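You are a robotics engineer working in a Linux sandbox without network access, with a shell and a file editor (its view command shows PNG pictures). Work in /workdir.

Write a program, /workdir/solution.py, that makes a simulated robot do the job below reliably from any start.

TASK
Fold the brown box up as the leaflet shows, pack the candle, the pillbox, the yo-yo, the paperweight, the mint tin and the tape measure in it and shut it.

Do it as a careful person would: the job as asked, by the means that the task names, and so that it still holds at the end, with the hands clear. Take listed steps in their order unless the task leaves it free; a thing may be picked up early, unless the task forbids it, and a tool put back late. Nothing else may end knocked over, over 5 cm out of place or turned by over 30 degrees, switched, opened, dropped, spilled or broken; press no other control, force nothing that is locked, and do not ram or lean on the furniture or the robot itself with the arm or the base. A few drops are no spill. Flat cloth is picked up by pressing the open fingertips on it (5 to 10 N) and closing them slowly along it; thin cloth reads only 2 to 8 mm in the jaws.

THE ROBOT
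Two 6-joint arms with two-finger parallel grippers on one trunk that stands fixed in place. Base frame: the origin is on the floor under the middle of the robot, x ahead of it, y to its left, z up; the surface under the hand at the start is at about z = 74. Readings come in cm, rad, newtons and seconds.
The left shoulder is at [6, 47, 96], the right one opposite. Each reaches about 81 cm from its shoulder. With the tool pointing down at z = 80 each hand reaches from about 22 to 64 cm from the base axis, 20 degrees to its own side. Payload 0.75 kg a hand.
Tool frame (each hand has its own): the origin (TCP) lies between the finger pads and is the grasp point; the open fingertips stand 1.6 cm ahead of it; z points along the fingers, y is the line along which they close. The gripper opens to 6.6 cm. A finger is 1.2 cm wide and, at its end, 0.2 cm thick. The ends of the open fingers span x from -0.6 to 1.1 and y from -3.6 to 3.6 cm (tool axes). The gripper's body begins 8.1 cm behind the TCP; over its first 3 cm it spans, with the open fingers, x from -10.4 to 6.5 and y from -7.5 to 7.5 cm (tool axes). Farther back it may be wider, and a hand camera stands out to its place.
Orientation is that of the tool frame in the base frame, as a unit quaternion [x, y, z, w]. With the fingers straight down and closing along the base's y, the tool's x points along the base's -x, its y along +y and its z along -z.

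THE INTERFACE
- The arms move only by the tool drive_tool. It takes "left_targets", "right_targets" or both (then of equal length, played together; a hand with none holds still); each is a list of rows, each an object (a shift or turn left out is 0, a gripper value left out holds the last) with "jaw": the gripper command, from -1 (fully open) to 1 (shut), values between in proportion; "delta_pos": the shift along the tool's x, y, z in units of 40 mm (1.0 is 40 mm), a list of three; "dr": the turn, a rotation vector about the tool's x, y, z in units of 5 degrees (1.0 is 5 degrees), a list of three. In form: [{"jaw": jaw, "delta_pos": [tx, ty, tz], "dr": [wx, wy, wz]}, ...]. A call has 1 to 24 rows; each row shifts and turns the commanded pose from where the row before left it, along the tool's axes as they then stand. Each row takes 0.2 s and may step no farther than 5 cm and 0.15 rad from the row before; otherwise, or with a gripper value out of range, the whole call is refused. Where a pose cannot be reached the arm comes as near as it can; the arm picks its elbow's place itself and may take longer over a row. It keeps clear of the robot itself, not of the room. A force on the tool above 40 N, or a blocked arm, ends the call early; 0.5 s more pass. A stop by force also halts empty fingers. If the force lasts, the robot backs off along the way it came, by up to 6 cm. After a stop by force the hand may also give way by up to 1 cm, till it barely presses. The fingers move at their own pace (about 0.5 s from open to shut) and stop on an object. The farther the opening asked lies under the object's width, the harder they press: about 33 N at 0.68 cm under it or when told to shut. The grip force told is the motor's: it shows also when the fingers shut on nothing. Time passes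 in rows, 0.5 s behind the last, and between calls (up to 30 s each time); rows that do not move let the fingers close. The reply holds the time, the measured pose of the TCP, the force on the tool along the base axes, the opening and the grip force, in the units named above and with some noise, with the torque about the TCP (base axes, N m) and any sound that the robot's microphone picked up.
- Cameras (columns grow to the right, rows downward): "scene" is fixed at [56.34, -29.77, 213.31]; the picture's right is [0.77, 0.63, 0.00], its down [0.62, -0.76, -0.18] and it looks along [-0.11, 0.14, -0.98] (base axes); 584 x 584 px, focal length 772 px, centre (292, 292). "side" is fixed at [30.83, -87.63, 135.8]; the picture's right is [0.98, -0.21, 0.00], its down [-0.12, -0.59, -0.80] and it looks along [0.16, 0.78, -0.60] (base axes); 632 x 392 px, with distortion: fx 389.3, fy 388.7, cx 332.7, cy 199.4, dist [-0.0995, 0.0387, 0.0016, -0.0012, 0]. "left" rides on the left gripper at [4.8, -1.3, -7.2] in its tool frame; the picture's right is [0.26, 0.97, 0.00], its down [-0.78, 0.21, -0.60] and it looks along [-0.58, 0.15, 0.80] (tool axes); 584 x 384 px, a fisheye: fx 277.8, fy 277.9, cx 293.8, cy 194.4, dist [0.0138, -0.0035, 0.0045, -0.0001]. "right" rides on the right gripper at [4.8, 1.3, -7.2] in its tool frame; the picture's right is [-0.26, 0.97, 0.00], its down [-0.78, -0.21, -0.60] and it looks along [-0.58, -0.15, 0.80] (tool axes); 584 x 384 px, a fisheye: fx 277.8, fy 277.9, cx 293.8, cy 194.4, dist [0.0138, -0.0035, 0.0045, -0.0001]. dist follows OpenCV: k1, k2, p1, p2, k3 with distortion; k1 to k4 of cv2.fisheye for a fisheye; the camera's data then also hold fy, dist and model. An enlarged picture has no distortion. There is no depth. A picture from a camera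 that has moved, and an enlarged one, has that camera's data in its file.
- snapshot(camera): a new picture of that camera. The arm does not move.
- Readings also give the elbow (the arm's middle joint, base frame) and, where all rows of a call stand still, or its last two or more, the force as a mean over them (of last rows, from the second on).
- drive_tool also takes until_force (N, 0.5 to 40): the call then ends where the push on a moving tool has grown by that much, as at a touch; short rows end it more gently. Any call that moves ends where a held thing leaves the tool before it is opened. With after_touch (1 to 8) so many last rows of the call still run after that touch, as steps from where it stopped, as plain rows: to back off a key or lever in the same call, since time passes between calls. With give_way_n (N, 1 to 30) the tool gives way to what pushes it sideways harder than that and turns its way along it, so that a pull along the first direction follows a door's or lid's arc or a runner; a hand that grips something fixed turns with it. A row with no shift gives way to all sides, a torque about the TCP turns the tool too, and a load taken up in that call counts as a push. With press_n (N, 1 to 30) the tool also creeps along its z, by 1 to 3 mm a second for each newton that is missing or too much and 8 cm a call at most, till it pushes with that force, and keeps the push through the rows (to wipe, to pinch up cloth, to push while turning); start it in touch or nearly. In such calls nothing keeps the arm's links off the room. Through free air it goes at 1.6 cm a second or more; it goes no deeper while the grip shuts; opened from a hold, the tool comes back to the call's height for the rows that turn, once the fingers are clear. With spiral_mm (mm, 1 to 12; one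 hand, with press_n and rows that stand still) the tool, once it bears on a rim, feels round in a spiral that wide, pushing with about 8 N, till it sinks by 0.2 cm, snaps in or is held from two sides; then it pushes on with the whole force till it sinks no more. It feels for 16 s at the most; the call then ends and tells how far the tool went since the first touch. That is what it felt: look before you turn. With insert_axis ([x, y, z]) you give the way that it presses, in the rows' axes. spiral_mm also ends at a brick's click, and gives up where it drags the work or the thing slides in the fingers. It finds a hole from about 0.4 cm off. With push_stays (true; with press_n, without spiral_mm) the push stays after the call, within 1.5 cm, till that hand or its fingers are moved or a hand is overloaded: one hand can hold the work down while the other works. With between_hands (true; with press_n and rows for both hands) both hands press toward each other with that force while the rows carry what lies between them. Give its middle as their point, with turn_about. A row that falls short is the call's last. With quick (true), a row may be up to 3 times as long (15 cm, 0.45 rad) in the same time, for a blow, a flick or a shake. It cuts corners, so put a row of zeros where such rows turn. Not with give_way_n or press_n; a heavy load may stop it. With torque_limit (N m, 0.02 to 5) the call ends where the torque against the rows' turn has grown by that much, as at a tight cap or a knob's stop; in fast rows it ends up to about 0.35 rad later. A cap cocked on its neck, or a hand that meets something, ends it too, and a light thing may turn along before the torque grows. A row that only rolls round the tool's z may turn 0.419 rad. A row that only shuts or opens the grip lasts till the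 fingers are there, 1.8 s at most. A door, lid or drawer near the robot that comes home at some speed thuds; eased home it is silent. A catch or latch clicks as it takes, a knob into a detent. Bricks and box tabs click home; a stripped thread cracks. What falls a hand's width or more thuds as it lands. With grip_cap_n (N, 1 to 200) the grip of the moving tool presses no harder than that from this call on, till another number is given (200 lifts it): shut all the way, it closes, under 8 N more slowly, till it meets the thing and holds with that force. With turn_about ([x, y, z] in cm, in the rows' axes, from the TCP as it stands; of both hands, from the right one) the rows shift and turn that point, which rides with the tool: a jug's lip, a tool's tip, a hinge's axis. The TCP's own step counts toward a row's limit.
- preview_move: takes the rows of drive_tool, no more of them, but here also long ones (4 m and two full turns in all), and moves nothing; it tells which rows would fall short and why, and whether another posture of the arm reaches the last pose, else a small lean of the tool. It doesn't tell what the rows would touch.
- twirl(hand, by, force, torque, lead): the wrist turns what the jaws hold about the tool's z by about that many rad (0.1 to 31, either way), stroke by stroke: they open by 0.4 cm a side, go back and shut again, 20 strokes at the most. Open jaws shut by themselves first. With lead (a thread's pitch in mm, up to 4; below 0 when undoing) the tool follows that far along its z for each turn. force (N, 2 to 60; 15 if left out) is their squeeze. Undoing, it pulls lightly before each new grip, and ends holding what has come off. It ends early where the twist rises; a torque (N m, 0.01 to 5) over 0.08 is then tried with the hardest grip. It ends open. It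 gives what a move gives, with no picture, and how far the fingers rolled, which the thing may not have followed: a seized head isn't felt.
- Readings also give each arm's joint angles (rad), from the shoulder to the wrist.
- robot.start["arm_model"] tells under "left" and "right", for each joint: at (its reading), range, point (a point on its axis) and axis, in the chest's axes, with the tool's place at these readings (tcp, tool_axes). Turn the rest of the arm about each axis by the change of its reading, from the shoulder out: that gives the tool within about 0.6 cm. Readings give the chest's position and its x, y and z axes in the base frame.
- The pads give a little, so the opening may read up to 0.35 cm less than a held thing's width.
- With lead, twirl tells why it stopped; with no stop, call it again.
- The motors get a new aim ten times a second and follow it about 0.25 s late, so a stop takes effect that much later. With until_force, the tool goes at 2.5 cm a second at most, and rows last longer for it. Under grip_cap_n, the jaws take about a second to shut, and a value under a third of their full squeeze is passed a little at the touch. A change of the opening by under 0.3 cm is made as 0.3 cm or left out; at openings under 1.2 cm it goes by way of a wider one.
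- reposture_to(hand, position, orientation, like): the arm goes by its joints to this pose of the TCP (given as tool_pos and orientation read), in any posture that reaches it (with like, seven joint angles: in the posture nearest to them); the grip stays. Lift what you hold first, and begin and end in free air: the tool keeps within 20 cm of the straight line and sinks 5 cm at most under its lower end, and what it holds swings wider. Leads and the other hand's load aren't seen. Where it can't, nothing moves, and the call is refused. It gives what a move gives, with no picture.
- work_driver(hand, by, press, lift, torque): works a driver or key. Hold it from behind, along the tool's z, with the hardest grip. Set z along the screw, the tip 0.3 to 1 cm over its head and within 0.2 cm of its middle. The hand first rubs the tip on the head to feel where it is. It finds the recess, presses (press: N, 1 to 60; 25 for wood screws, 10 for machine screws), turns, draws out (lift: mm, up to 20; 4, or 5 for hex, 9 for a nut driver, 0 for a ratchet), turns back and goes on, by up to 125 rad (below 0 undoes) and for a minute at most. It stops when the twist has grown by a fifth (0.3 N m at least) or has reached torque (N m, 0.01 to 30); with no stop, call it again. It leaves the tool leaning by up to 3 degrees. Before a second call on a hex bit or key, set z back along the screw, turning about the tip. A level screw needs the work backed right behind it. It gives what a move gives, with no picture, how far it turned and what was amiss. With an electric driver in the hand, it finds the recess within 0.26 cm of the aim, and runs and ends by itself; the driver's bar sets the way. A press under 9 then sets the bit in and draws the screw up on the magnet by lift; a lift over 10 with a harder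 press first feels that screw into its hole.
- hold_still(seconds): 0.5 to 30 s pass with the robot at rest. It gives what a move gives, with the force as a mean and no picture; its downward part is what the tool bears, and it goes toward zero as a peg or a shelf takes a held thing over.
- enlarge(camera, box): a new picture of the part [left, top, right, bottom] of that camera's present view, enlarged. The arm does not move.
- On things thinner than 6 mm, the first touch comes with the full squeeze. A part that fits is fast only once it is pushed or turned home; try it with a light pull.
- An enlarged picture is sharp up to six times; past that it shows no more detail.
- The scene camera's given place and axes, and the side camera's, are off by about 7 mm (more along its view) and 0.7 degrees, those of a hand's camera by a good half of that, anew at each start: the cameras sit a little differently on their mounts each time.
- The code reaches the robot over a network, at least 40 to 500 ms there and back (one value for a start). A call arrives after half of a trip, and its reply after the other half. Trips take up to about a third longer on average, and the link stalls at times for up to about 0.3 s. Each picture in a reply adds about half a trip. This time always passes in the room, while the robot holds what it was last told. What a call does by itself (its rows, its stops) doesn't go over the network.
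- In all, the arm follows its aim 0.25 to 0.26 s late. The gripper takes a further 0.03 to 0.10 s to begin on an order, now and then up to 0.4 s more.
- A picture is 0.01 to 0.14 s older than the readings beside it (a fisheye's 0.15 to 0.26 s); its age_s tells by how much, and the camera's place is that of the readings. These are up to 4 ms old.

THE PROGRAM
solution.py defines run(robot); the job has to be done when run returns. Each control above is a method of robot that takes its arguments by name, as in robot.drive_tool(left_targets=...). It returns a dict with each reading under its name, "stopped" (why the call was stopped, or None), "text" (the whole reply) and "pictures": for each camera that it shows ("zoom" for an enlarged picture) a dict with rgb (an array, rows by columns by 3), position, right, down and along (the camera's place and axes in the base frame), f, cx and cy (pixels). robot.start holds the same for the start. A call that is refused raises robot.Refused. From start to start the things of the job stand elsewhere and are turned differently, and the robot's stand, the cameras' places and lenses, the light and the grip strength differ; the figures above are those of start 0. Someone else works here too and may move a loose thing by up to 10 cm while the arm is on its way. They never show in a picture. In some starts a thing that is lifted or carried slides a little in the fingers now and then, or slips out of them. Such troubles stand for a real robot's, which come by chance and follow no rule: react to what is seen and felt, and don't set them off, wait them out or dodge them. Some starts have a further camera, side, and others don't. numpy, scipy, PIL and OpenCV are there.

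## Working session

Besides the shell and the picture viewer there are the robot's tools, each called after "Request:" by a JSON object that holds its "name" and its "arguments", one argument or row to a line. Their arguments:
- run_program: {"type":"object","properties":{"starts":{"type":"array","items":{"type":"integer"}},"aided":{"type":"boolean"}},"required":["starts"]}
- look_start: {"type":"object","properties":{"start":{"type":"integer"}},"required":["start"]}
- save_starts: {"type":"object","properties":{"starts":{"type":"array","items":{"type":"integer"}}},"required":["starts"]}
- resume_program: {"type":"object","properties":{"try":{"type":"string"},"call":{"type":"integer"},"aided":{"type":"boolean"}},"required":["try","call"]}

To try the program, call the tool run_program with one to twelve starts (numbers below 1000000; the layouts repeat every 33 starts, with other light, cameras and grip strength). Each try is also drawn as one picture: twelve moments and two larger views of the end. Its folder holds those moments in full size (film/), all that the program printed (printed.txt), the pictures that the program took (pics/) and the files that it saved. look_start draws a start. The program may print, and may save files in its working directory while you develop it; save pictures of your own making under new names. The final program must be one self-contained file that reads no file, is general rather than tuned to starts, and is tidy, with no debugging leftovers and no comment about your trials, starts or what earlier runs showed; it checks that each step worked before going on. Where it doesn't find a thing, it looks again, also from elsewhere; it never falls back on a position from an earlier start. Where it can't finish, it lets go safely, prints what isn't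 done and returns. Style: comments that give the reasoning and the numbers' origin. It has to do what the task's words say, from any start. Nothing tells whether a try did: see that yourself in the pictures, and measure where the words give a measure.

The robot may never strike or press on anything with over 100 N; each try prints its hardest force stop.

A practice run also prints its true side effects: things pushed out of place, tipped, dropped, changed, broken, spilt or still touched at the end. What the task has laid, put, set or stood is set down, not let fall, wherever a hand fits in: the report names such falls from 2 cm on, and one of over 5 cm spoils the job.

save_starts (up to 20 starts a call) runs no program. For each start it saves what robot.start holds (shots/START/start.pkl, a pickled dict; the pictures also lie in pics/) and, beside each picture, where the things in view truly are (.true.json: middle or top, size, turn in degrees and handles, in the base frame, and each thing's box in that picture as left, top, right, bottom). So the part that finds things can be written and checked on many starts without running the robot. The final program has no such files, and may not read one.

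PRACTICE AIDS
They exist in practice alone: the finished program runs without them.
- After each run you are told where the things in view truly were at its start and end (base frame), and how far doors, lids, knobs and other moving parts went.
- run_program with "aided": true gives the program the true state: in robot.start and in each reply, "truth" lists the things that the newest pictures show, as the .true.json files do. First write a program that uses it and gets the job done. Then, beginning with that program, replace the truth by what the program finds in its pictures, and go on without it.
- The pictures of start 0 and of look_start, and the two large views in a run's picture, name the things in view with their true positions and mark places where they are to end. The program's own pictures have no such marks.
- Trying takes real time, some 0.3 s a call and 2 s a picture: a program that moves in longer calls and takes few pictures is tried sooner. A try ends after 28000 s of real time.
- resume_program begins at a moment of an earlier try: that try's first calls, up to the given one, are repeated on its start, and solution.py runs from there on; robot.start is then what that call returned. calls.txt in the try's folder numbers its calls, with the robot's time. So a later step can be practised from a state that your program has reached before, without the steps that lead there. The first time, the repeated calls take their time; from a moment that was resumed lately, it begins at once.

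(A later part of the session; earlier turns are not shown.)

```bash
cd /workdir; wc -l runs/122_start192/trace.txt; sed -n 75,260p runs/122_start192/trace.txt | cut -c1-260
```

```text
452 runs/122_start192/trace.txt
121 165 r 3  [-11.85   0.12   0.84] e [-0.05 -0.18 -0.06] F [0. 0. 4.] p0 w6.6/6.59 f0.1 way [ 1  1  1 -1 -1  1] t [0.1 0.  0. ]
122 166 r 1  [-11.85   0.12   0.84] e [0.03 0.01 0.03] F [ -6. -12.   3.] p0 w6.6/6.59 f0.1 way [ 1  1 -1 -1  1  1] t [0.1 0.1 0.1]
123 167 r 2  [-11.85   0.02   0.25] e [-0.04 -0.11 -0.24] F [1. 1. 5.] p5 w6.6/6.59 f0.1 way [ 1  1  1 -1 -1  1] t [0.1 0.1 0.1]
124 168 r 2  [-11.85   0.02   0.25] e [-0.03 -0.11 -0.27] F [-1. -4. 13.] p13 w6.6/6.57 f0.0 way [ 1  1  1 -1 -1  1] t [0.1 0.1 0.1]
125 169 r 2  [-11.85   0.02   0.25] e [-0.02 -0.11 -0.28] F [ 1.  2. 22.] p25 w6.6/6.57 f0.0 way [ 1  1  1 -1 -1  1] t [0.1 0.1 0.1]
126 170 r 2  [-11.85   0.02   0.25] e [-0.01 -0.12 -0.29] F [-3. -6. 25.] p29 w6.6/6.57 f0.1 way [ 1  1  1 -1 -1  1] t [0.1 0.1 0.1]
127 171 r 2  [-11.85   0.02   0.26] e [-0.01 -0.11 -0.3 ] F [-3. -6. 25.] p29 w6.6/6.57 f0.0 way [ 1  1  1 -1 -1  1] t [0.1 0.1 0.1]
128 172 r 2  [-11.85   0.02   0.26] e [-0.01 -0.11 -0.3 ] F [-2. -5. 26.] p29 w6.6/6.57 f0.1 way [ 1  1  1 -1 -1  1] t [0.1 0.1 0.1]
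129 178 r 2  [-11.85   0.02   0.26] e [-0.06 -0.1  -0.3 ] F [ 0. -0. 24.] p29 w0.0/5.85 f9.0 way [ 1  1  1 -1 -1  1] t [0.1 0.1 0.1]
130 179 r 3  [-11.84   0.02   0.62] e [-0.07 -0.06 -0.27] F [ -7. -11.  23.] p29 w0.0/5.81 f9.5 way [-1  1 -1  1  1 -1] t [0.1 0.1 0.1]
131 181 r 4  [-11.84   0.02   0.62] e [-0.07 -0.06 -0.27] F [ -6. -11.  24.] p29 w0.0/5.79 f15.9 way [-1  1 -1  1  1 -1] t [0.1 0.1 0.1]
132 183 r 4  [-11.76   0.02   1.15] e [ 0.87 -0.03 -0.61] F [ 1. -2. 16.] p29 w0.0/3.04 f0.1 way [-1  1 -1  1  1 -1] t [0.1 0.1 0.1]
133 184 r 2  [-11.76   0.02   1.75] e [0.19 0.03 0.16] F [ 4.  6. -6.] p0 w0.0/0.0 f0.0 way [-1 -1 -1  1  1  1] t [0.1 0.1 0.1]
134 185 r 5  [-13.38   0.12   1.71] e [-0.01  0.01 -0.08] F [ 9. 15. -7.] p0 w6.6/6.57 f0.0 way [ 1 -1  1 -1 -1  1] t [0.1 0.1 0.1]
135 190 r 20 Q [  1.91 -16.65  15.37] e [ 0.12 -0.09 -0.1 ] F [12.  5. -2.] p0 w6.6/6.57 f0.1 way [-1 -1  1  1 -1 -1] t [0.1 0.1 0. ]
136 193 r 13 Q [  4.38 -30.41  18.  ] e [-0.09  0.03  0.  ] F [11. -1. -0.] p0 w6.6/6.57 f0.1 way [-1 -1  1  1 -1 -1] t [0.1 0.1 0. ]
139 199 r 20 Q [ 0.83 -6.41  9.45] e [-0.14  0.09 -0.05] F [-9. -8.  1.] p0 w2.4/2.39 f0.0 way [ 1  1 -1 -1 -1  1] t [0. 0. 0.]
140 200 r 4 Q [-0.  -5.   7.3] e [-0.28 -0.03 -0.09] F [0. 1. 4.] p0 w2.4/2.39 f0.1 way [ 1  1  1 -1 -1  1] t [0. 0. 0.]
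142 202 r 5  [-0.  -5.   0.3] e [-0.22 -0.07 -0.08] F [-1. -1.  7.] p0 w2.4/2.39 f0.1 way [ 1  1  1 -1 -1  1] t [0. 0. 0.]
143 203 r 2  [-0.  -5.   0.3] e [-0.21 -0.06 -0.09] F [-2. -2. 11.] p5 w2.4/2.38 f0.1 way [ 1  1  1 -1 -1  1] t [0. 0. 0.]
144 204 r 2  [-0.  -5.   0.3] e [-0.21 -0.07 -0.1 ] F [ 4.  3. 16.] p12 w2.4/2.39 f0.0 way [ 1  1  1 -1 -1  1] t [0. 0. 0.]
145 205 r 2  [-0.  -5.   0.3] e [-0.2  -0.07 -0.1 ] F [-1. -2. 16.] p15 w2.4/2.39 f0.0 way [ 1  1  1 -1 -1  1] t [0. 0. 0.]
146 206 r 2  [-0.  -5.   0.3] e [-0.2  -0.07 -0.1 ] F [ 2.  4. 19.] p18 w2.4/2.39 f0.0 way [ 1  1  1 -1 -1  1] t [0. 0. 0.]
147 207 r 2  [-0.  -5.   0.3] e [-1.39  0.37 -0.1 ] F [-12.  -7.  20.] p18 w2.4/2.34 f0.1 way [-1  1 -1 -1  1 -1] t [0. 0. 0.]
148 208 r 1  [-0.  -5.   0.3] e [-1.11  0.41 -0.07] F [-12.  -3.  18.] p18 w2.4/2.39 f0.1 way [-1  1 -1 -1  1 -1] t [ 0.7 -0.5  0.1]
149 209 r 1  [-0.  -5.   0.3] e [-1.1   0.39 -0.08] F [-4.  4. 15.] p18 w2.4/2.41 f0.4 way [-1  1  1 -1 -1 -1] t [ 0.7 -0.7  0.1]
150 210 r 1  [-0.  -5.   0.3] e [-1.09  0.38 -0.08] F [-4.  4. 16.] p18 w2.4/2.43 f0.6 way [-1  1  1 -1  0 -1] t [ 0.7 -0.7  0.2]
151 211 r 2  [-0.  -5.   0.3] e [ 0.47 -0.74 -0.06] F [-4. -3.  3.] p0 w2.4/2.41 f0.3 way [-1  1  1 -1  0 -1] t [ 0.7 -0.7  0.2]
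152 212 r 2  [-0.  -5.   0.3] e [ 0.47 -0.74 -0.06] F [-3. -2.  3.] p0 w2.4/2.41 f0.5 way [-1  1  1 -1  0 -1] t [ 0.7 -0.7  0.2]
153 216 r 20 Q [  4.14 -24.95  15.88] e [ 0.29 -0.38  0.07] F [11.  2. -3.] p0 w6.6/6.57 f0.1 way [-1 -1  1  1  1 -1] t [ 0.4 -0.4  0.1]
154 218 r 7 Q [  3.07 -30.46  18.  ] e [ 0.18 -0.28  0.09] F [10. -1. -2.] p0 w6.6/6.57 f0.1 way [-1 -1  1  1  1 -1] t [ 0.4 -0.4  0.1]
157 223 r 20 Q [-6.52 -5.08 10.53] e [ 0.01 -0.26  0.11] F [-8. -8.  2.] p0 w6.6/6.57 f0.0 way [ 1  1 -1 -1 -1  1] t [ 0.2 -0.2  0.1]
158 225 r 7 Q [-11.85  -0.     7.15] e [-0.04 -0.2  -0.03] F [-0.  2.  5.] p0 w6.6/6.57 f0.0 way [ 1  1  1 -1 -1  1] t [ 0.2 -0.2  0.1]
160 227 r 3  [-11.85  -0.     0.75] e [-0.04 -0.31  0.01] F [0. 0. 4.] p0 w6.6/6.57 f0.0 way [ 1  1  1 -1 -1  1] t [ 0.2 -0.2  0.1]
161 228 r 1  [-11.85  -0.     0.75] e [ 0.04 -0.01 -0.01] F [ -5. -10.   3.] p0 w6.6/6.57 f0.1 way [ 1  1 -1 -1  1  1] t [0.3 0.1 0. ]
162 229 r 2  [-11.85  -0.     0.15] e [ 0.07  0.04 -0.14] F [-2. -1.  5.] p5 w6.6/6.55 f0.0 way [ 1  1 -1 -1 -1  1] t [0.3 0.1 0. ]
163 230 r 2  [-11.85  -0.     0.15] e [ 0.1   0.07 -0.15] F [-2. -2. 11.] p13 w6.6/6.55 f0.1 way [ 1  1 -1 -1 -1  1] t [0.3 0.1 0. ]
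164 231 r 2  [-11.85  -0.     0.15] e [ 0.11  0.07 -0.17] F [-1.  1. 20.] p25 w6.6/6.57 f0.1 way [ 1  1 -1 -1 -1  1] t [0.3 0.1 0. ]
165 232 r 2  [-11.85  -0.     0.15] e [ 0.11  0.07 -0.18] F [ 2.  4. 24.] p31 w6.6/6.55 f0.1 way [ 1  1 -1 -1 -1  1] t [0.3 0.1 0. ]
166 233 r 2  [-11.85  -0.     0.15] e [ 0.12  0.07 -0.18] F [-1. -2. 26.] p34 w6.6/6.55 f0.1 way [ 1  1 -1 -1 -1  1] t [0.3 0.1 0. ]
167 234 r 2  [-11.85  -0.     0.15] e [ 0.11  0.06 -0.18] F [ 1.  2. 25.] p34 w6.6/6.55 f0.0 way [ 0  1 -1  1  0 -1] t [0.3 0.1 0. ]
168 234 r 2  [-11.85   0.     0.15] e [ 0.11  0.06 -0.18] F [ 2.  6. 26.] p34 w6.6/6.55 f0.0 way [ 0  1 -1  1  0 -1] t [0.3 0.1 0. ]
169 240 r 2  [-11.85   0.     0.15] e [ 0.33  0.02 -0.18] F [ 2.  4. 24.] p34 w0.0/6.02 f8.4 way [ 0  1 -1  1  0 -1] t [0.3 0.1 0. ]
170 242 r 3  [-11.84   0.     0.52] e [ 0.32  0.06 -0.21] F [-3. -4. 24.] p34 w0.0/5.99 f8.8 way [-1  1 -1  1  1 -1] t [0.3 0.1 0. ]
171 244 r 4  [-11.84   0.     0.52] e [ 0.32  0.06 -0.19] F [-4. -6. 22.] p34 w0.0/5.97 f16.2 way [-1  1 -1  1  1 -1] t [0.3 0.1 0. ]
172 245 r 4  [-11.76   0.     1.06] e [ 1.18 -0.1  -0.54] F [ 8.  7. 19.] p34 w0.0/3.12 f0.1 way [-1  1 -1  1  1 -1] t [0.3 0.1 0. ]
173 246 r 2  [-11.76   0.     1.66] e [ 0.36 -0.02  0.05] F [ 5.  7. -7.] p0 w0.0/0.42 f0.1 way [-1 -1 -1  0  1  1] t [0.3 0.1 0. ]
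174 248 r 5  [-13.38   0.     1.62] e [ 0.09 -0.09 -0.14] F [ 8. 12. -7.] p0 w6.6/6.59 f0.0 way [ 1 -1  1 -1 -1  1] t [0.3 0.1 0. ]
175 253 r 20 Q [  2.05 -20.29  15.84] e [ 0.11 -0.11 -0.04] F [11.  3. -2.] p0 w6.6/6.59 f0.1 way [-1 -1  1  1 -1 -1] t [0.1 0.  0. ]
176 255 r 9 Q [  3.25 -30.46  18.  ] e [ 0.02 -0.08  0.02] F [10. -2. -1.] p0 w6.6/6.59 f0.0 way [-1 -1  1  1 -1 -1] t [0.1 0.  0. ]
179 261 r 20 Q [-4.11 -7.65 11.56] e [ 0.01 -0.06  0.01] F [-8. -8.  0.] p0 w6.6/6.59 f0.0 way [ 1  1 -1 -1  1  1] t [0.1 0.  0. ]
180 264 r 10 Q [-11.85   0.02   7.25] e [-0.07 -0.09  0.01] F [1. 1. 4.] p0 w6.6/6.59 f0.0 way [ 1  1  1 -1 -1  1] t [0.1 0.  0. ]
182 265 r 3  [-11.85   0.12   0.84] e [-0.01 -0.16  0.03] F [1. 1. 4.] p0 w6.6/6.59 f0.1 way [ 1  1  1 -1 -1  1] t [0.1 0.  0. ]
183 266 r 1  [-11.85   0.12   0.84] e [ 0.06  0.01 -0.01] F [ -5. -12.   4.] p0 w6.6/6.59 f0.0 way [ 1  1 -1 -1  1  1] t [ 0.1  0.1 -0. ]
184 267 r 2  [-11.85   0.02   0.25] e [-0.   -0.19 -0.24] F [1. 3. 7.] p5 w6.6/6.59 f0.0 way [ 1  1  1 -1 -1  1] t [ 0.1  0.1 -0. ]
185 268 r 2  [-11.85   0.02   0.25] e [-0.   -0.19 -0.25] F [ 0.  3. 15.] p13 w6.6/6.59 f0.1 way [ 1  1  1 -1 -1  1] t [ 0.1  0.1 -0. ]
186 269 r 2  [-11.85   0.02   0.25] e [ 0.01 -0.19 -0.26] F [-2. -7. 21.] p24 w6.6/6.59 f0.1 way [ 1  1  1 -1 -1  1] t [ 0.1  0.1 -0. ]
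187 270 r 2  [-11.85   0.02   0.25] e [ 0.02 -0.18 -0.27] F [ 1.  3. 27.] p30 w6.6/6.59 f0.1 way [ 1  1  1 -1 -1  1] t [ 0.1  0.1 -0. ]
188 271 r 2  [-11.85   0.02   0.25] e [ 0.02 -0.18 -0.27] F [ 2.  4. 28.] p30 w6.6/6.59 f0.0 way [ 1  1  1 -1 -1  1] t [ 0.1  0.1 -0. ]
189 272 r 2  [-11.85   0.02   0.26] e [ 0.02 -0.18 -0.27] F [ 2.  4. 27.] p30 w6.6/6.59 f0.1 way [ 1  1  1 -1 -1  1] t [ 0.1  0.1 -0. ]
190 278 r 2  [-11.85   0.02   0.26] e [-0.07 -0.14 -0.26] F [-2. -2. 24.] p30 w0.0/5.91 f9.0 way [ 1  1  1 -1 -1  1] t [ 0.1  0.1 -0. ]
191 279 r 3  [-11.84   0.02   0.62] e [-0.06 -0.13 -0.31] F [-2. -4. 24.] p30 w0.0/5.87 f9.3 way [-1  1 -1  1  1 -1] t [ 0.1  0.1 -0. ]
192 281 r 4  [-11.84   0.02   0.62] e [-0.05 -0.12 -0.29] F [-2. -4. 25.] p30 w0.0/5.85 f19.4 way [-1  1 -1  1  1 -1] t [ 0.1  0.1 -0. ]
193 282 r 4  [-11.76   0.02   1.15] e [ 0.12 -0.01 -0.54] F [-5. -5. 20.] p30 w0.0/3.53 f0.0 way [-1  1 -1  1  1 -1] t [ 0.1  0.1 -0. ]
194 283 r 2  [-11.76   0.02   1.75] e [ 0.24 -0.06  0.1 ] F [ 0. -0. -5.] p0 w0.0/1.08 f0.1 way [-1 -1 -1  1  1  1] t [ 0.1  0.1 -0. ]
195 284 r 5  [-13.38   0.12   1.71] e [-0.01 -0.14 -0.09] F [ 9. 15. -6.] p0 w6.6/6.55 f0.1 way [ 1 -1  1 -1 -1  1] t [ 0.1  0.1 -0. ]
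196 289 r 20 Q [  1.67 -17.34  15.46] e [ 0.07 -0.19 -0.03] F [12.  4. -2.] p0 w6.6/6.55 f0.1 way [-1 -1  1  1 -1 -1] t [ 0.   0.1 -0. ]
197 292 r 12 Q [  3.78 -30.24  18.  ] e [-0.03 -0.04  0.02] F [ 9. -2. -3.] p0 w6.6/6.55 f0.2 way [-1 -1  1  1 -1 -1] t [ 0.   0.1 -0. ]
200 298 r 20 Q [ 0.78 -6.43  9.45] e [-0.16 -0.1   0.03] F [-8. -7.  2.] p0 w2.4/2.39 f0.1 way [ 1  1 -1 -1 -1  1] t [ 0.  0. -0.]
201 300 r 4 Q [-0.  -5.   7.3] e [-0.05 -0.1  -0.02] F [1. 1. 4.] p0 w2.4/2.39 f0.0 way [ 1  1  1 -1 -1  1] t [ 0.  0. -0.]
203 302 r 5  [-0.  -5.   0.3] e [ 0.   -0.13  0.01] F [1. 1. 3.] p0 w2.4/2.39 f0.1 way [ 1  1  1 -1 -1  1] t [ 0.  0. -0.]
204 303 r 2  [-0.  -5.   0.3] e [-0.04 -0.18 -0.06] F [-3. -4.  7.] p5 w2.4/2.38 f0.0 way [ 1  1  1 -1 -1  1] t [ 0.  0. -0.]
205 304 r 2  [-0.  -5.   0.3] e [-0.03 -0.19 -0.07] F [-2. -2. 14.] p16 w2.4/2.39 f0.2 way [ 1  1  1 -1 -1  1] t [ 0.  0. -0.]
206 305 r 2  [-0.  -5.   0.3] e [-0.03 -0.19 -0.07] F [-5. -4. 18.] p20 w2.4/2.39 f0.1 way [ 1  1  1 -1 -1  1] t [ 0.  0. -0.]
207 306 r 4  [-0.  -5.   0.3] e [-2.01  1.24 -0.07] F [-12.  -3.  18.] p20 w2.4/2.41 f0.3 way [-1  1 -1 -1  1 -1] t [ 0.  0. -0.]
208 307 r 1  [-0.  -5.   0.3] e [-1.26  0.77 -0.05] F [-9.  1. 16.] p20 w2.4/2.41 f0.6 way [-1  1 -1 -1  1 -1] t [ 0.7 -0.7  0.1]
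209 308 r 1  [-0.  -5.   0.3] e [-1.15  0.69 -0.08] F [-10.   1.  16.] p20 w2.4/2.41 f1.5 way [-1  1 -1 -1  1 -1] t [ 0.7 -0.7  0.1]
210 308 r 1  [-0.  -5.   0.3] e [-1.12  0.67 -0.08] F [-9.  1. 14.] p20 w2.4/2.43 f1.3 way [-1  1 -1 -1  1 -1] t [ 0.7 -0.7  0.2]
211 309 r 2  [-0.  -5.   0.3] e [ 0.95 -0.79 -0.04] F [2. 3. 1.] p0 w2.4/2.39 f0.1 way [-1  1 -1 -1  1 -1] t [ 0.7 -0.7  0.2]
212 310 r 2  [-0.  -5.   0.3] e [ 0.96 -0.78 -0.04] F [2. 2. 0.] p0 w2.4/2.39 f0.1 way [-1  1 -1 -1  1 -1] t [ 0.7 -0.7  0.2]
213 315 r 20 Q [  2.23 -24.37  16.18] e [ 0.44 -0.41  0.12] F [10.  0. -2.] p0 w6.6/6.55 f0.2 way [-1 -1  1  1 -1 -1] t [ 0.4 -0.4  0.1]
214 316 r 6 Q [  1.13 -28.73  18.  ] e [ 0.47 -0.42  0.16] F [10.  0. -2.] p0 w6.6/6.55 f0.0 way [-1 -1  1  1 -1 -1] t [ 0.4 -0.4  0.1]
217 322 r 20 Q [-8.   -3.89 10.18] e [ 0.07 -0.24  0.09] F [-6. -8.  2.] p0 w6.6/6.55 f0.1 way [ 1  1 -1 -1 -1  1] t [ 0.2 -0.2  0. ]
218 323 r 6 Q [-11.85  -0.     7.15] e [ 0.01 -0.19  0.24] F [0. 1. 4.] p0 w6.6/6.55 f0.1 way [ 1  1  1 -1 -1  1] t [ 0.2 -0.2  0. ]
220 325 r 3  [-11.85  -0.     0.75] e [-0.05 -0.34  0.17] F [1. 1. 4.] p0 w6.6/6.55 f0.0 way [ 1  1  1 -1 -1  1] t [ 0.2 -0.2  0. ]
221 326 r 1  [-11.85  -0.     0.75] e [ 0.05 -0.07 -0.03] F [ -6. -10.   3.] p0 w6.6/6.55 f0.1 way [ 1  1 -1 -1  1  1] t [ 0.3  0.1 -0.1]
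222 327 r 2  [-11.85  -0.     0.15] e [ 0.06 -0.12 -0.12] F [-6. -8.  9.] p5 w6.6/6.54 f0.1 way [ 1  1 -1 -1 -1  1] t [ 0.3  0.1 -0.1]
223 328 r 2  [-11.85  -0.     0.15] e [ 0.12 -0.03 -0.15] F [-6. -9. 13.] p13 w6.6/6.54 f0.0 way [ 1  1 -1 -1 -1  1] t [ 0.3  0.1 -0.1]
224 329 r 2  [-11.85  -0.     0.15] e [ 0.13 -0.03 -0.16] F [-2. -3. 21.] p25 w6.6/6.55 f0.1 way [ 1  1 -1 -1 -1  1] t [ 0.3  0.1 -0.1]
225 330 r 2  [-11.85  -0.     0.15] e [ 0.13 -0.03 -0.17] F [-4. -7. 23.] p30 w6.6/6.54 f0.0 way [ 1  1 -1 -1 -1  1] t [ 0.3  0.1 -0.1]
226 331 r 2  [-11.85  -0.     0.15] e [ 0.14 -0.03 -0.17] F [-6. -9. 26.] p33 w6.6/6.54 f0.2 way [ 1  1 -1 -1 -1  1] t [ 0.3  0.1 -0.1]
227 332 r 2  [-11.85   0.     0.14] e [ 0.14 -0.02 -0.17] F [-6. -8. 27.] p33 w6.6/6.54 f0.0 way [ 0  1 -1  1 -1 -1] t [ 0.3  0.1 -0.1]
228 332 r 2  [-11.85   0.     0.15] e [ 0.14 -0.02 -0.18] F [-1. -2. 26.] p33 w6.6/6.54 f0.1 way [ 0  1 -1  1  0 -1] t [ 0.3  0.1 -0.1]
229 338 r 2  [-11.85   0.     0.15] e [ 0.37 -0.06 -0.14] F [-1. -2. 24.] p33 w0.0/5.99 f8.7 way [ 0  1 -1  1  0 -1] t [ 0.3  0.1 -0.1]
230 340 r 3  [-11.84   0.     0.52] e [ 0.34 -0.04 -0.17] F [-5. -9. 26.] p33 w0.0/5.95 f8.6 way [-1  1 -1  1  1 -1] t [ 0.3  0.1 -0.1]
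231 341 r 4  [-11.84   0.     0.52] e [ 0.35 -0.04 -0.18] F [-4. -8. 24.] p33 w0.0/5.93 f19.2 way [-1  1 -1  1  1 -1] t [ 0.3  0.1 -0.1]
STOP stopped in row 4 (right hand): the force on the tool passed its limit at 40 N (the readings are from after the stop); the commanded pose is now the measured one
232 343 r 4  [-11.76   0.     1.06] e [ 0.18 -0.05 -0.49] F [4. 6. 1.] p0 w0.0/5.64 f0.1 way [-1  1 -1  1  1 -1] t [0. 0. 0.]
233 344 r 2  [-11.58  -0.05   1.17] e [0.14 0.05 0.02] F [ 8. 11. -7.] p0 w0.0/3.19 f0.1 way [-1 -1  0  0  1  1] t [0. 0. 0.]
234 345 r 5  [-13.42   0.     1.36] e [-0.07 -0.14 -0.23] F [ 8. 12. -8.] p0 w6.6/6.59 f0.0 way [ 1 -1  1  1 -1  1] t [0. 0. 0.]
235 346 r 2  [-13.49  -0.14   1.56] e [-0.04 -0.14 -0.24] F [ 7. 10. -8.] p0 w6.6/6.59 f0.0 way [ 1 -1  1  0  1  1] t [0. 0. 0.]
236 347 r 2  [-13.49  -0.14   1.56] e [-0.04 -0.15 -0.22] F [ 7. 10. -7.] p0 w6.6/6.59 f0.1 way [ 1 -1  1  0  1  1] t [0. 0. 0.]
237 348 r 1  [-13.1   -0.14   4.54] e [ 0.08 -0.2  -0.15] F [ 1.  1. -6.] p0 w6.6/6.59 f0.0 way [-1 -1 -1 -1  1  1] t [0. 0. 0.]
238 349 r 3  [-13.1   -0.14  11.54] e [ 0.11 -0.28 -0.16] F [ 1.  2. -6.] p0 w6.6/6.59 f0.1 way [-1 -1 -1 -1  1  1] t [0. 0. 0.]
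239 354 r 20 Q [  1.61 -25.64  17.41] e [-0.2  -0.18 -0.17] F [11.  0. -2.] p0 w6.6/6.59 f0.2 way [-1 -1  1  1 -1 -1] t [0. 0. 0.]
240 355 r 4 Q [  1.8  -29.21  18.  ] e [-0.15 -0.14 -0.15] F [10. -2. -2.] p0 w6.6/6.59 f0.0 way [-1 -1  1  1 -1 -1] t [0. 0. 0.]
243 361 r 20 Q [-7.98 -3.91 10.18] e [-0.22 -0.14 -0.18] F [-6. -8.  2.] p0 w6.6/6.59 f0.0 way [ 1  1 -1 -1 -1  1] t [0. 0. 0.]
244 363 r 6 Q [-11.85  -0.     7.15] e [-0.14 -0.06 -0.16] F [1. 0. 4.] p0 w6.6/6.59 f0.0 way [ 1  1  1 -1 -1  1] t [0. 0. 0.]
246 365 r 3  [-11.85  -0.     0.75] e [-0.1  -0.13 -0.15] F [1. 1. 4.] p0 w6.6/6.59 f0.0 way [ 1  1  1 -1 -1  1] t [0. 0. 0.]
247 366 r 1  [-11.85  -0.     0.75] e [ 0.   -0.01  0.04] F [-6. -8.  2.] p0 w6.6/6.59 f0.1 way [ 0  1 -1 -1  1  0] t [0.1 0.1 0.1]
248 366 r 2  [-11.85  -0.     0.15] e [ 0.03  0.05 -0.15] F [-2. -3.  7.] p5 w6.6/6.59 f0.0 way [ 0  1 -1 -1 -1  1] t [0.1 0.1 0.1]
249 367 r 2  [-11.85  -0.     0.15] e [ 0.03  0.07 -0.16] F [-4. -4. 13.] p13 w6.6/6.59 f0.0 way [ 0  1 -1 -1 -1  1] t [0.1 0.1 0.1]
250 368 r 2  [-11.85  -0.     0.15] e [ 0.04  0.07 -0.17] F [ 1.  2. 22.] p25 w6.6/6.59 f0.1 way [ 0  1 -1 -1 -1  1] t [0.1 0.1 0.1]
251 369 r 2  [-11.85  -0.     0.15] e [ 0.04  0.07 -0.17] F [-1. -2. 24.] p29 w6.6/6.57 f0.1 way [ 0  1 -1 -1 -1  1] t [0.1 0.1 0.1]
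252 370 r 2  [-11.85  -0.     0.15] e [ 0.03  0.07 -0.19] F [-5. -8. 25.] p32 w6.6/6.57 f0.1 way [ 0  1 -1 -1 -1  1] t [0.1 0.1 0.1]
253 371 r 2  [-11.85  -0.     0.14] e [ 0.04  0.07 -0.18] F [-2. -3. 25.] p32 w6.6/6.57 f0.1 way [ 0  1 -1  1  0 -1] t [0.1 0.1 0.1]
254 372 r 2  [-11.85   0.     0.15] e [ 0.05  0.07 -0.19] F [-1. -1. 24.] p32 w6.6/6.57 f0.0 way [-1  1 -1  1  1 -1] t [0.1 0.1 0.1]
255 378 r 2  [-11.85   0.     0.15] e [ 0.28  0.03 -0.19] F [-3. -5. 21.] p32 w0.0/5.99 f10.0 way [-1  1 -1  1  1 -1] t [0.1 0.1 0.1]
256 379 r 3  [-11.84  -0.     0.52] e [ 0.25  0.06 -0.21] F [-3. -5. 21.] p32 w0.0/5.95 f9.8 way [-1  1 -1  1  1 -1] t [0.1 0.1 0.1]
257 381 r 4  [-11.84  -0.     0.52] e [ 0.26  0.06 -0.21] F [ 1. -0. 22.] p32 w0.0/5.93 f20.0 way [-1  1 -1  1  1 -1] t [0.1 0.1 0.1]
258 383 r 4  [-11.76  -0.     1.06] e [ 1.2  -0.25 -0.69] F [ 3.  2. 15.] p32 w0.0/1.65 f0.2 way [-1  1 -1  1  1 -1] t [0.1 0.1 0.1]
259 384 r 2  [-11.76  -0.     1.66] e [ 0.27 -0.03  0.08] F [ 2.  2. -7.] p0 w0.0/0.0 f26.0 way [-1 -1 -1  0  1  1] t [0.1 0.1 0.1]
260 385 r 5  [-13.38   0.     1.62] e [ 0.08 -0.16 -0.06] F [ 9. 12. -7.] p0 w6.6/6.55 f0.0 way [ 1 -1  1 -1 -1  1] t [0.1 0.1 0.1]
261 390 r 20 Q [  0.65 -19.57  15.81] e [-0.   -0.12 -0.06] F [11.  2. -2.] p0 w6.6/6.55 f0.1 way [-1 -1  1  1 -1 -1] t [0.  0.  0.1]
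262 392 r 9 Q [  1.79 -29.3   18.  ] e [-0.16 -0.07 -0.07] F [10. -1. -2.] p0 w6.6/6.55 f0.1 way [-1 -1  1  1 -1 -1] t [0.  0.  0.1]
265 398 r 20 Q [-7.93 -3.82 10.14] e [-0.09 -0.17  0.01] F [-7. -8.  2.] p0 w6.6/6.55 f0.0 way [ 1  1 -1 -1 -1  1] t [0. 0. 0.]
266 400 r 6 Q [-11.85  -0.     7.15] e [-0.09 -0.15 -0.17] F [-0.  1.  5.] p0 w6.6/6.55 f0.0 way [ 1  1  1 -1 -1  1] t [0. 0. 0.]
268 402 r 3  [-11.85  -0.     0.75] e [-0.08 -0.18 -0.1 ] F [1. 1. 4.] p0 w6.6/6.55 f0.1 way [ 1  1  1 -1 -1  1] t [0. 0. 0.]
269 402 r 1  [-11.85  -0.     0.75] e [ 0.    0.05 -0.09] F [-5. -9.  2.] p0 w6.6/6.55 f0.0 way [ 1  1 -1 -1  1  0] t [0.1 0.2 0.1]
270 403 r 2  [-11.85  -0.     0.15] e [ 0.01  0.07 -0.15] F [-4. -8.  8.] p5 w6.6/6.55 f0.2 way [ 1  1 -1 -1 -1  1] t [0.1 0.2 0.1]
271 404 r 2  [-11.85  -0.     0.15] e [ 0.01  0.07 -0.15] F [-4. -8. 12.] p13 w6.6/6.55 f0.4 way [ 1  1 -1 -1 -1  1] t [0.1 0.2 0.1]
272 405 r 2  [-11.85  -0.     0.15] e [ 0.    0.07 -0.17] F [-2. -4. 18.] p25 w6.6/6.54 f0.1 way [ 1  1 -1 -1 -1  1] t [0.1 0.2 0.1]
273 406 r 2  [-11.85  -0.     0.15] e [ 0.01  0.07 -0.18] F [ 2.  2. 26.] p32 w6.6/6.54 f0.1 way [ 1  1 -1 -1 -1  1] t [0.1 0.2 0.1]
274 407 r 2  [-11.85   0.     0.15] e [ 0.01  0.06 -0.18] F [-4. -6. 23.] p32 w6.6/6.54 f0.0 way [-1  1 -1  1  1 -1] t [0.1 0.2 0.1]
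275 408 r 2  [-11.85   0.     0.16] e [ 0.01  0.06 -0.19] F [-4. -5. 24.] p32 w6.6/6.54 f0.1 way [-1  1 -1  1  1 -1] t [0.1 0.2 0.1]
276 414 r 2  [-11.85   0.     0.16] e [ 0.26  0.02 -0.19] F [-2. -4. 24.] p32 w0.0/5.93 f9.5 way [-1  1 -1  1  1 -1] t [0.1 0.2 0.1]
277 415 r 3  [-11.84  -0.     0.52] e [ 0.24  0.03 -0.2 ] F [-6. -7. 23.] p32 w0.0/5.91 f9.6 way [-1  1 -1  1  1 -1] t [0.1 0.2 0.1]
278 417 r 4  [-11.84  -0.     0.52] e [ 0.25  0.03 -0.19] F [-4. -7. 23.] p32 w0.0/5.87 f20.0 way [-1  1 -1  1  1 -1] t [0.1 0.2 0.1]
279 418 r 4  [-11.76   0.     1.05] e [ 0.47 -0.   -0.38] F [-3. -4. 19.] p32 w0.0/4.22 f0.1 way [-1  1 -1  1  1 -1] t [0.1 0.2 0.1]
280 419 r 2  [-11.76   0.     1.65] e [ 0.35 -0.04  0.01] F [ 6.  6. -7.] p0 w0.0/1.2 f0.1 way [-1 -1 -1 -1  1  1] t [0.1 0.2 0.1]
281 421 r 5  [-13.38  -0.     1.62] e [ 0.07 -0.06 -0.15] F [ 8. 11. -6.] p0 w6.6/6.59 f0.0 way [ 1 -1  1 -1 -1  1] t [0.1 0.2 0.1]
282 425 r 20 Q [  1.31 -20.17  15.89] e [-0.09 -0.18 -0.11] F [12.  2. -2.] p0 w6.6/6.59 f0.1 way [-1 -1  1  1 -1 -1] t [0.1 0.1 0.1]
283 428 r 8 Q [  2.49 -29.    18.  ] e [-0.14 -0.15 -0.18] F [10. -1. -2.] p0 w6.6/6.59 f0.0 way [-1 -1  1  1 -1 -1] t [0.1 0.1 0.1]
286 434 r 20 Q [-6.24 -5.73 10.85] e [-0.2  -0.11 -0.09] F [-7. -9. -1.] p0 w6.6/6.59 f0.1 way [ 1  1 -1 -1  1  1] t [0. 0. 0.]
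287 436 r 8 Q [-11.85   0.02   7.25] e [-0.13 -0.24 -0.12] F [2. 1. 5.] p0 w6.6/6.59 f0.0 way [ 1  1  1 -1 -1  1] t [0. 0. 0.]
289 438 r 3  [-11.85   0.12   0.84] e [-0.08 -0.19 -0.06] F [-0.  2.  3.] p0 w6.6/6.59 f0.0 way [ 1  1  1 -1 -1  1] t [0. 0. 0.]
290 438 r 1  [-11.85   0.12   0.84] e [-0.03 -0.05 -0.09] F [ -4. -10.   1.] p0 w6.6/6.59 f0.1 way [ 1  1 -1 -1  1  0] t [0.1 0.2 0.1]
291 439 r 1  [-11.85   0.12   0.84] e [-0.    0.07  0.07] F [ -5. -10.   2.] p0 w6.6/6.59 f0.2 way [ 0  1 -1 -1  1 -1] t [0.2 0.2 0.1]
292 440 r 1  [-11.85   0.12   0.84] e [-0.02 -0.07 -0.12] F [2. 5. 1.] p0 w6.6/6.59 f0.1 way [ 0  1  1 -1 -1 -1] t [0.2 0.1 0.1]
293 441 r 2  [-11.85   0.02   0.25] e [ 0.01 -0.27 -0.21] F [-1. -0.  7.] p5 w6.6/6.59 f0.1 way [-1  1  1 -1 -1  0] t [0.2 0.1 0.1]
294 442 r 2  [-11.85   0.02   0.25] e [ 0.02 -0.26 -0.22] F [-0.  0. 15.] p13 w6.6/6.59 f0.0 way [-1  1  1 -1 -1  0] t [0.2 0.1 0.1]
295 443 r 2  [-11.85   0.02   0.25] e [ 0.02 -0.26 -0.24] F [-3. -6. 23.] p24 w6.6/6.59 f0.1 way [-1  1  1 -1 -1  0] t [0.2 0.1 0.1]
296 444 r 2  [-11.85   0.02   0.25] e [ 0.02 -0.26 -0.24] F [-1. -0. 26.] p27 w6.6/6.59 f0.1 way [-1  1  1 -1 -1  0] t [0.2 0.1 0.1]
297 445 r 2  [-11.85   0.02   0.25] e [ 0.03 -0.25 -0.23] F [-0. -1. 25.] p27 w6.6/6.59 f0.0 way [-1  1  1  0 -1 -1] t [0.2 0.1 0.1]
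298 446 r 2  [-11.85   0.02   0.25] e [ 0.03 -0.26 -0.25] F [-1. -2. 26.] p27 w6.6/6.59 f0.1 way [-1  1  1 -1 -1  0] t [0.2 0.1 0.1]
299 452 r 2  [-11.85   0.02   0.25] e [-0.25 -0.23 -0.24] F [-5. -6. 25.] p27 w0.0/5.78 f9.4 way [-1  1  1 -1 -1  0] t [0.2 0.1 0.1]
300 453 r 3  [-11.84   0.02   0.61] e [-0.27 -0.17 -0.28] F [ -8. -12.  22.] p27 w0.0/5.74 f9.2 way [-1  1 -1  1  1 -1] t [0.2 0.1 0.1]
301 454 r 4  [-11.84   0.02   0.61] e [-0.46 -0.14 -0.27] F [-4. -3. 25.] p27 w0.0/5.3 f17.6 way [-1  1 -1  1  1 -1] t [0.2 0.1 0.1]
302 457 r 4  [-11.76   0.02   1.14] e [ 0.49 -0.1  -0.79] F [ 2.  2. 13.] p27 w0.0/1.6 f0.0 way [-1  1 -1  1  1 -1] t [0.2 0.1 0.1]
303 458 r 2  [-11.76   0.02   1.74] e [0.24 0.02 0.05] F [ 3.  4. -7.] p0 w0.0/0.0 f25.7 way [-1 -1 -1  1  1  1] t [0.2 0.1 0.1]
304 459 r 5  [-13.38   0.12   1.71] e [ 0.   -0.08 -0.16] F [ 8. 13. -6.] p0 w6.6/6.59 f0.1 way [ 1 -1  1 -1 -1  1] t [0.2 0.1 0.1]
305 464 r 20 Q [  0.62 -17.32  15.47] e [-0.05 -0.22 -0.1 ] F [11.  5. -2.] p0 w6.6/6.59 f0.1 way [-1 -1  1  1 -1 -1] t [0.1 0.1 0. ]
306 467 r 11 Q [  2.6  -28.87  18.  ] e [-0.16 -0.07 -0.1 ] F [10. -1. -1.] p0 w6.6/6.59 f0.0 way [-1 -1  1  1 -1 -1] t [0.1 0.1 0. ]
309 473 r 20 Q [-0. -5.  9.] e [-0.21 -0.17 -0.07] F [-8. -7.  2.] p0 w2.4/2.43 f0.1 way [ 1  1 -1 -1 -1  1] t [0. 0. 0.]
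310 474 r 3 Q [ 0.  -5.   7.3] e [-0.13 -0.17 -0.04] F [1. 0. 4.] p0 w2.4/2.43 f0.0 way [ 1  1  1 -1 -1  1] t [0. 0. 0.]
312 476 r 5  [ 0.  -5.   0.3] e [-0.04 -0.15 -0.05] F [1. 1. 2.] p0 w2.4/2.43 f0.1 way [ 1  1  1 -1 -1  1] t [0. 0. 0.]
313 477 r 2  [ 0.  -5.   0.3] e [-0.03 -0.16 -0.09] F [-1. -0.  8.] p5 w2.4/2.43 f0.2 way [ 1  1  1 -1 -1  1] t [0. 0. 0.]
314 478 r 2  [ 0.  -5.   0.3] e [-0.02 -0.17 -0.1 ] F [-2. -3. 16.] p15 w2.4/2.41 f0.1 way [ 1  1  1 -1 -1  1] t [0. 0. 0.]
315 479 r 2  [ 0.  -5.   0.3] e [-0.02 -0.17 -0.1 ] F [ 3.  2. 18.] p18 w2.4/2.43 f0.1 way [ 1  1  1 -1 -1  1] t [0. 0. 0.]
316 480 r 4  [ 0.  -5.   0.3] e [-1.81  1.17 -0.09] F [-12.  -2.  18.] p18 w2.4/2.43 f0.1 way [-1  1 -1 -1  1 -1] t [0. 0. 0.]
317 481 r 1  [ 0.  -5.   0.3] e [-1.07  0.71 -0.08] F [-9.  0. 16.] p18 w2.4/2.41 f0.0 way [-1  1 -1 -1  1 -1] t [ 0.7 -0.7  0.1]
318 482 r 1  [ 0.  -5.   0.3] e [-0.93  0.6  -0.08] F [-7.  3. 14.] p18 w2.4/2.39 f0.1 way [-1  1 -1 -1  1 -1] t [ 0.7 -0.7  0.2]
319 482 r 1  [ 0.  -5.   0.3] e [-0.81  0.5  -0.06] F [-6.  3. 13.] p18 w2.4/2.39 f0.1 way [-1  1 -1 -1  1 -1] t [ 0.7 -0.7  0.2]
320 483 r 2  [ 0.  -5.   0.3] e [ 0.93 -0.82 -0.05] F [1. 2. 3.] p0 w2.4/2.43 f0.1 way [-1  1 -1 -1  1 -1] t [ 0.7 -0.7  0.2]
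321 484 r 2  [ 0.  -5.   0.3] e [ 0.93 -0.81 -0.05] F [3. 2. 3.] p0 w2.4/2.43 f0.4 way [-1  1 -1 -1  1 -1] t [ 0.7 -0.7  0.2]
322 489 r 20 Q [  1.23 -23.62  16.14] e [ 0.12 -0.56 -0.02] F [11.  1. -1.] p0 w6.6/6.59 f0.1 way [-1 -1  1  1  1 -1] t [ 0.4 -0.4  0.1]
323 491 r 6 Q [  0.06 -27.77  18.  ] e [ 0.16 -0.48 -0.05] F [10. -2. -1.] p0 w6.6/6.59 f0.0 way [-1 -1  1  1  0 -1] t [ 0.4 -0.4  0.1]
326 496 r 20 Q [-9.36 -2.68  9.79] e [-0.04 -0.29 -0.05] F [-6. -8. -0.] p0 w6.6/6.59 f0.0 way [ 1  1 -1 -1 -1  1] t [ 0.2 -0.2  0.1]
327 498 r 5 Q [-11.85  -0.     7.15] e [-0.03 -0.36 -0.04] F [0. 1. 5.] p0 w6.6/6.59 f0.0 way [ 1  1  1 -1 -1  1] t [ 0.2 -0.2  0.1]
329 499 r 3  [-11.85   0.     0.75] e [ 0.06 -0.41 -0.03] F [1. 0. 4.] p0 w6.6/6.59 f0.1 way [ 1  1  1 -1 -1  1] t [ 0.2 -0.2  0.1]
330 500 r 1  [-11.85   0.     0.75] e [ 0.18 -0.12 -0.06] F [-5. -9.  3.] p0 w6.6/6.59 f0.0 way [ 1  1 -1 -1  1  1] t [0.2 0.2 0.1]
331 501 r 1  [-11.85   0.     0.75] e [-0.01  0.1  -0.03] F [ 3.  4. -1.] p0 w6.6/6.59 f0.0 way [ 1  1 -1 -1  1  1] t [0.1 0.3 0.1]
332 501 r 1  [-11.85   0.     0.75] e [-0.06 -0.09 -0.05] F [ 7. 11. -7.] p0 w6.6/6.59 f0.1 way [ 0 -1  1 -1  0  0] t [0.1 0.2 0.1]
333 502 r 2  [-11.85   0.     0.15] e [-0.18 -0.3  -0.14] F [-3. -5.  8.] p5 w6.6/6.59 f0.0 way [ 0  1  1 -1 -1  1] t [0.1 0.2 0.1]
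334 503 r 2  [-11.85   0.     0.15] e [-0.17 -0.31 -0.15] F [-2. -5. 13.] p13 w6.6/6.59 f0.1 way [ 0  1  1 -1 -1  1] t [0.1 0.2 0.1]
335 504 r 2  [-11.85   0.     0.15] e [-0.17 -0.31 -0.16] F [-3. -5. 21.] p25 w6.6/6.59 f0.0 way [ 0  1  1 -1 -1  1] t [0.1 0.2 0.1]
```

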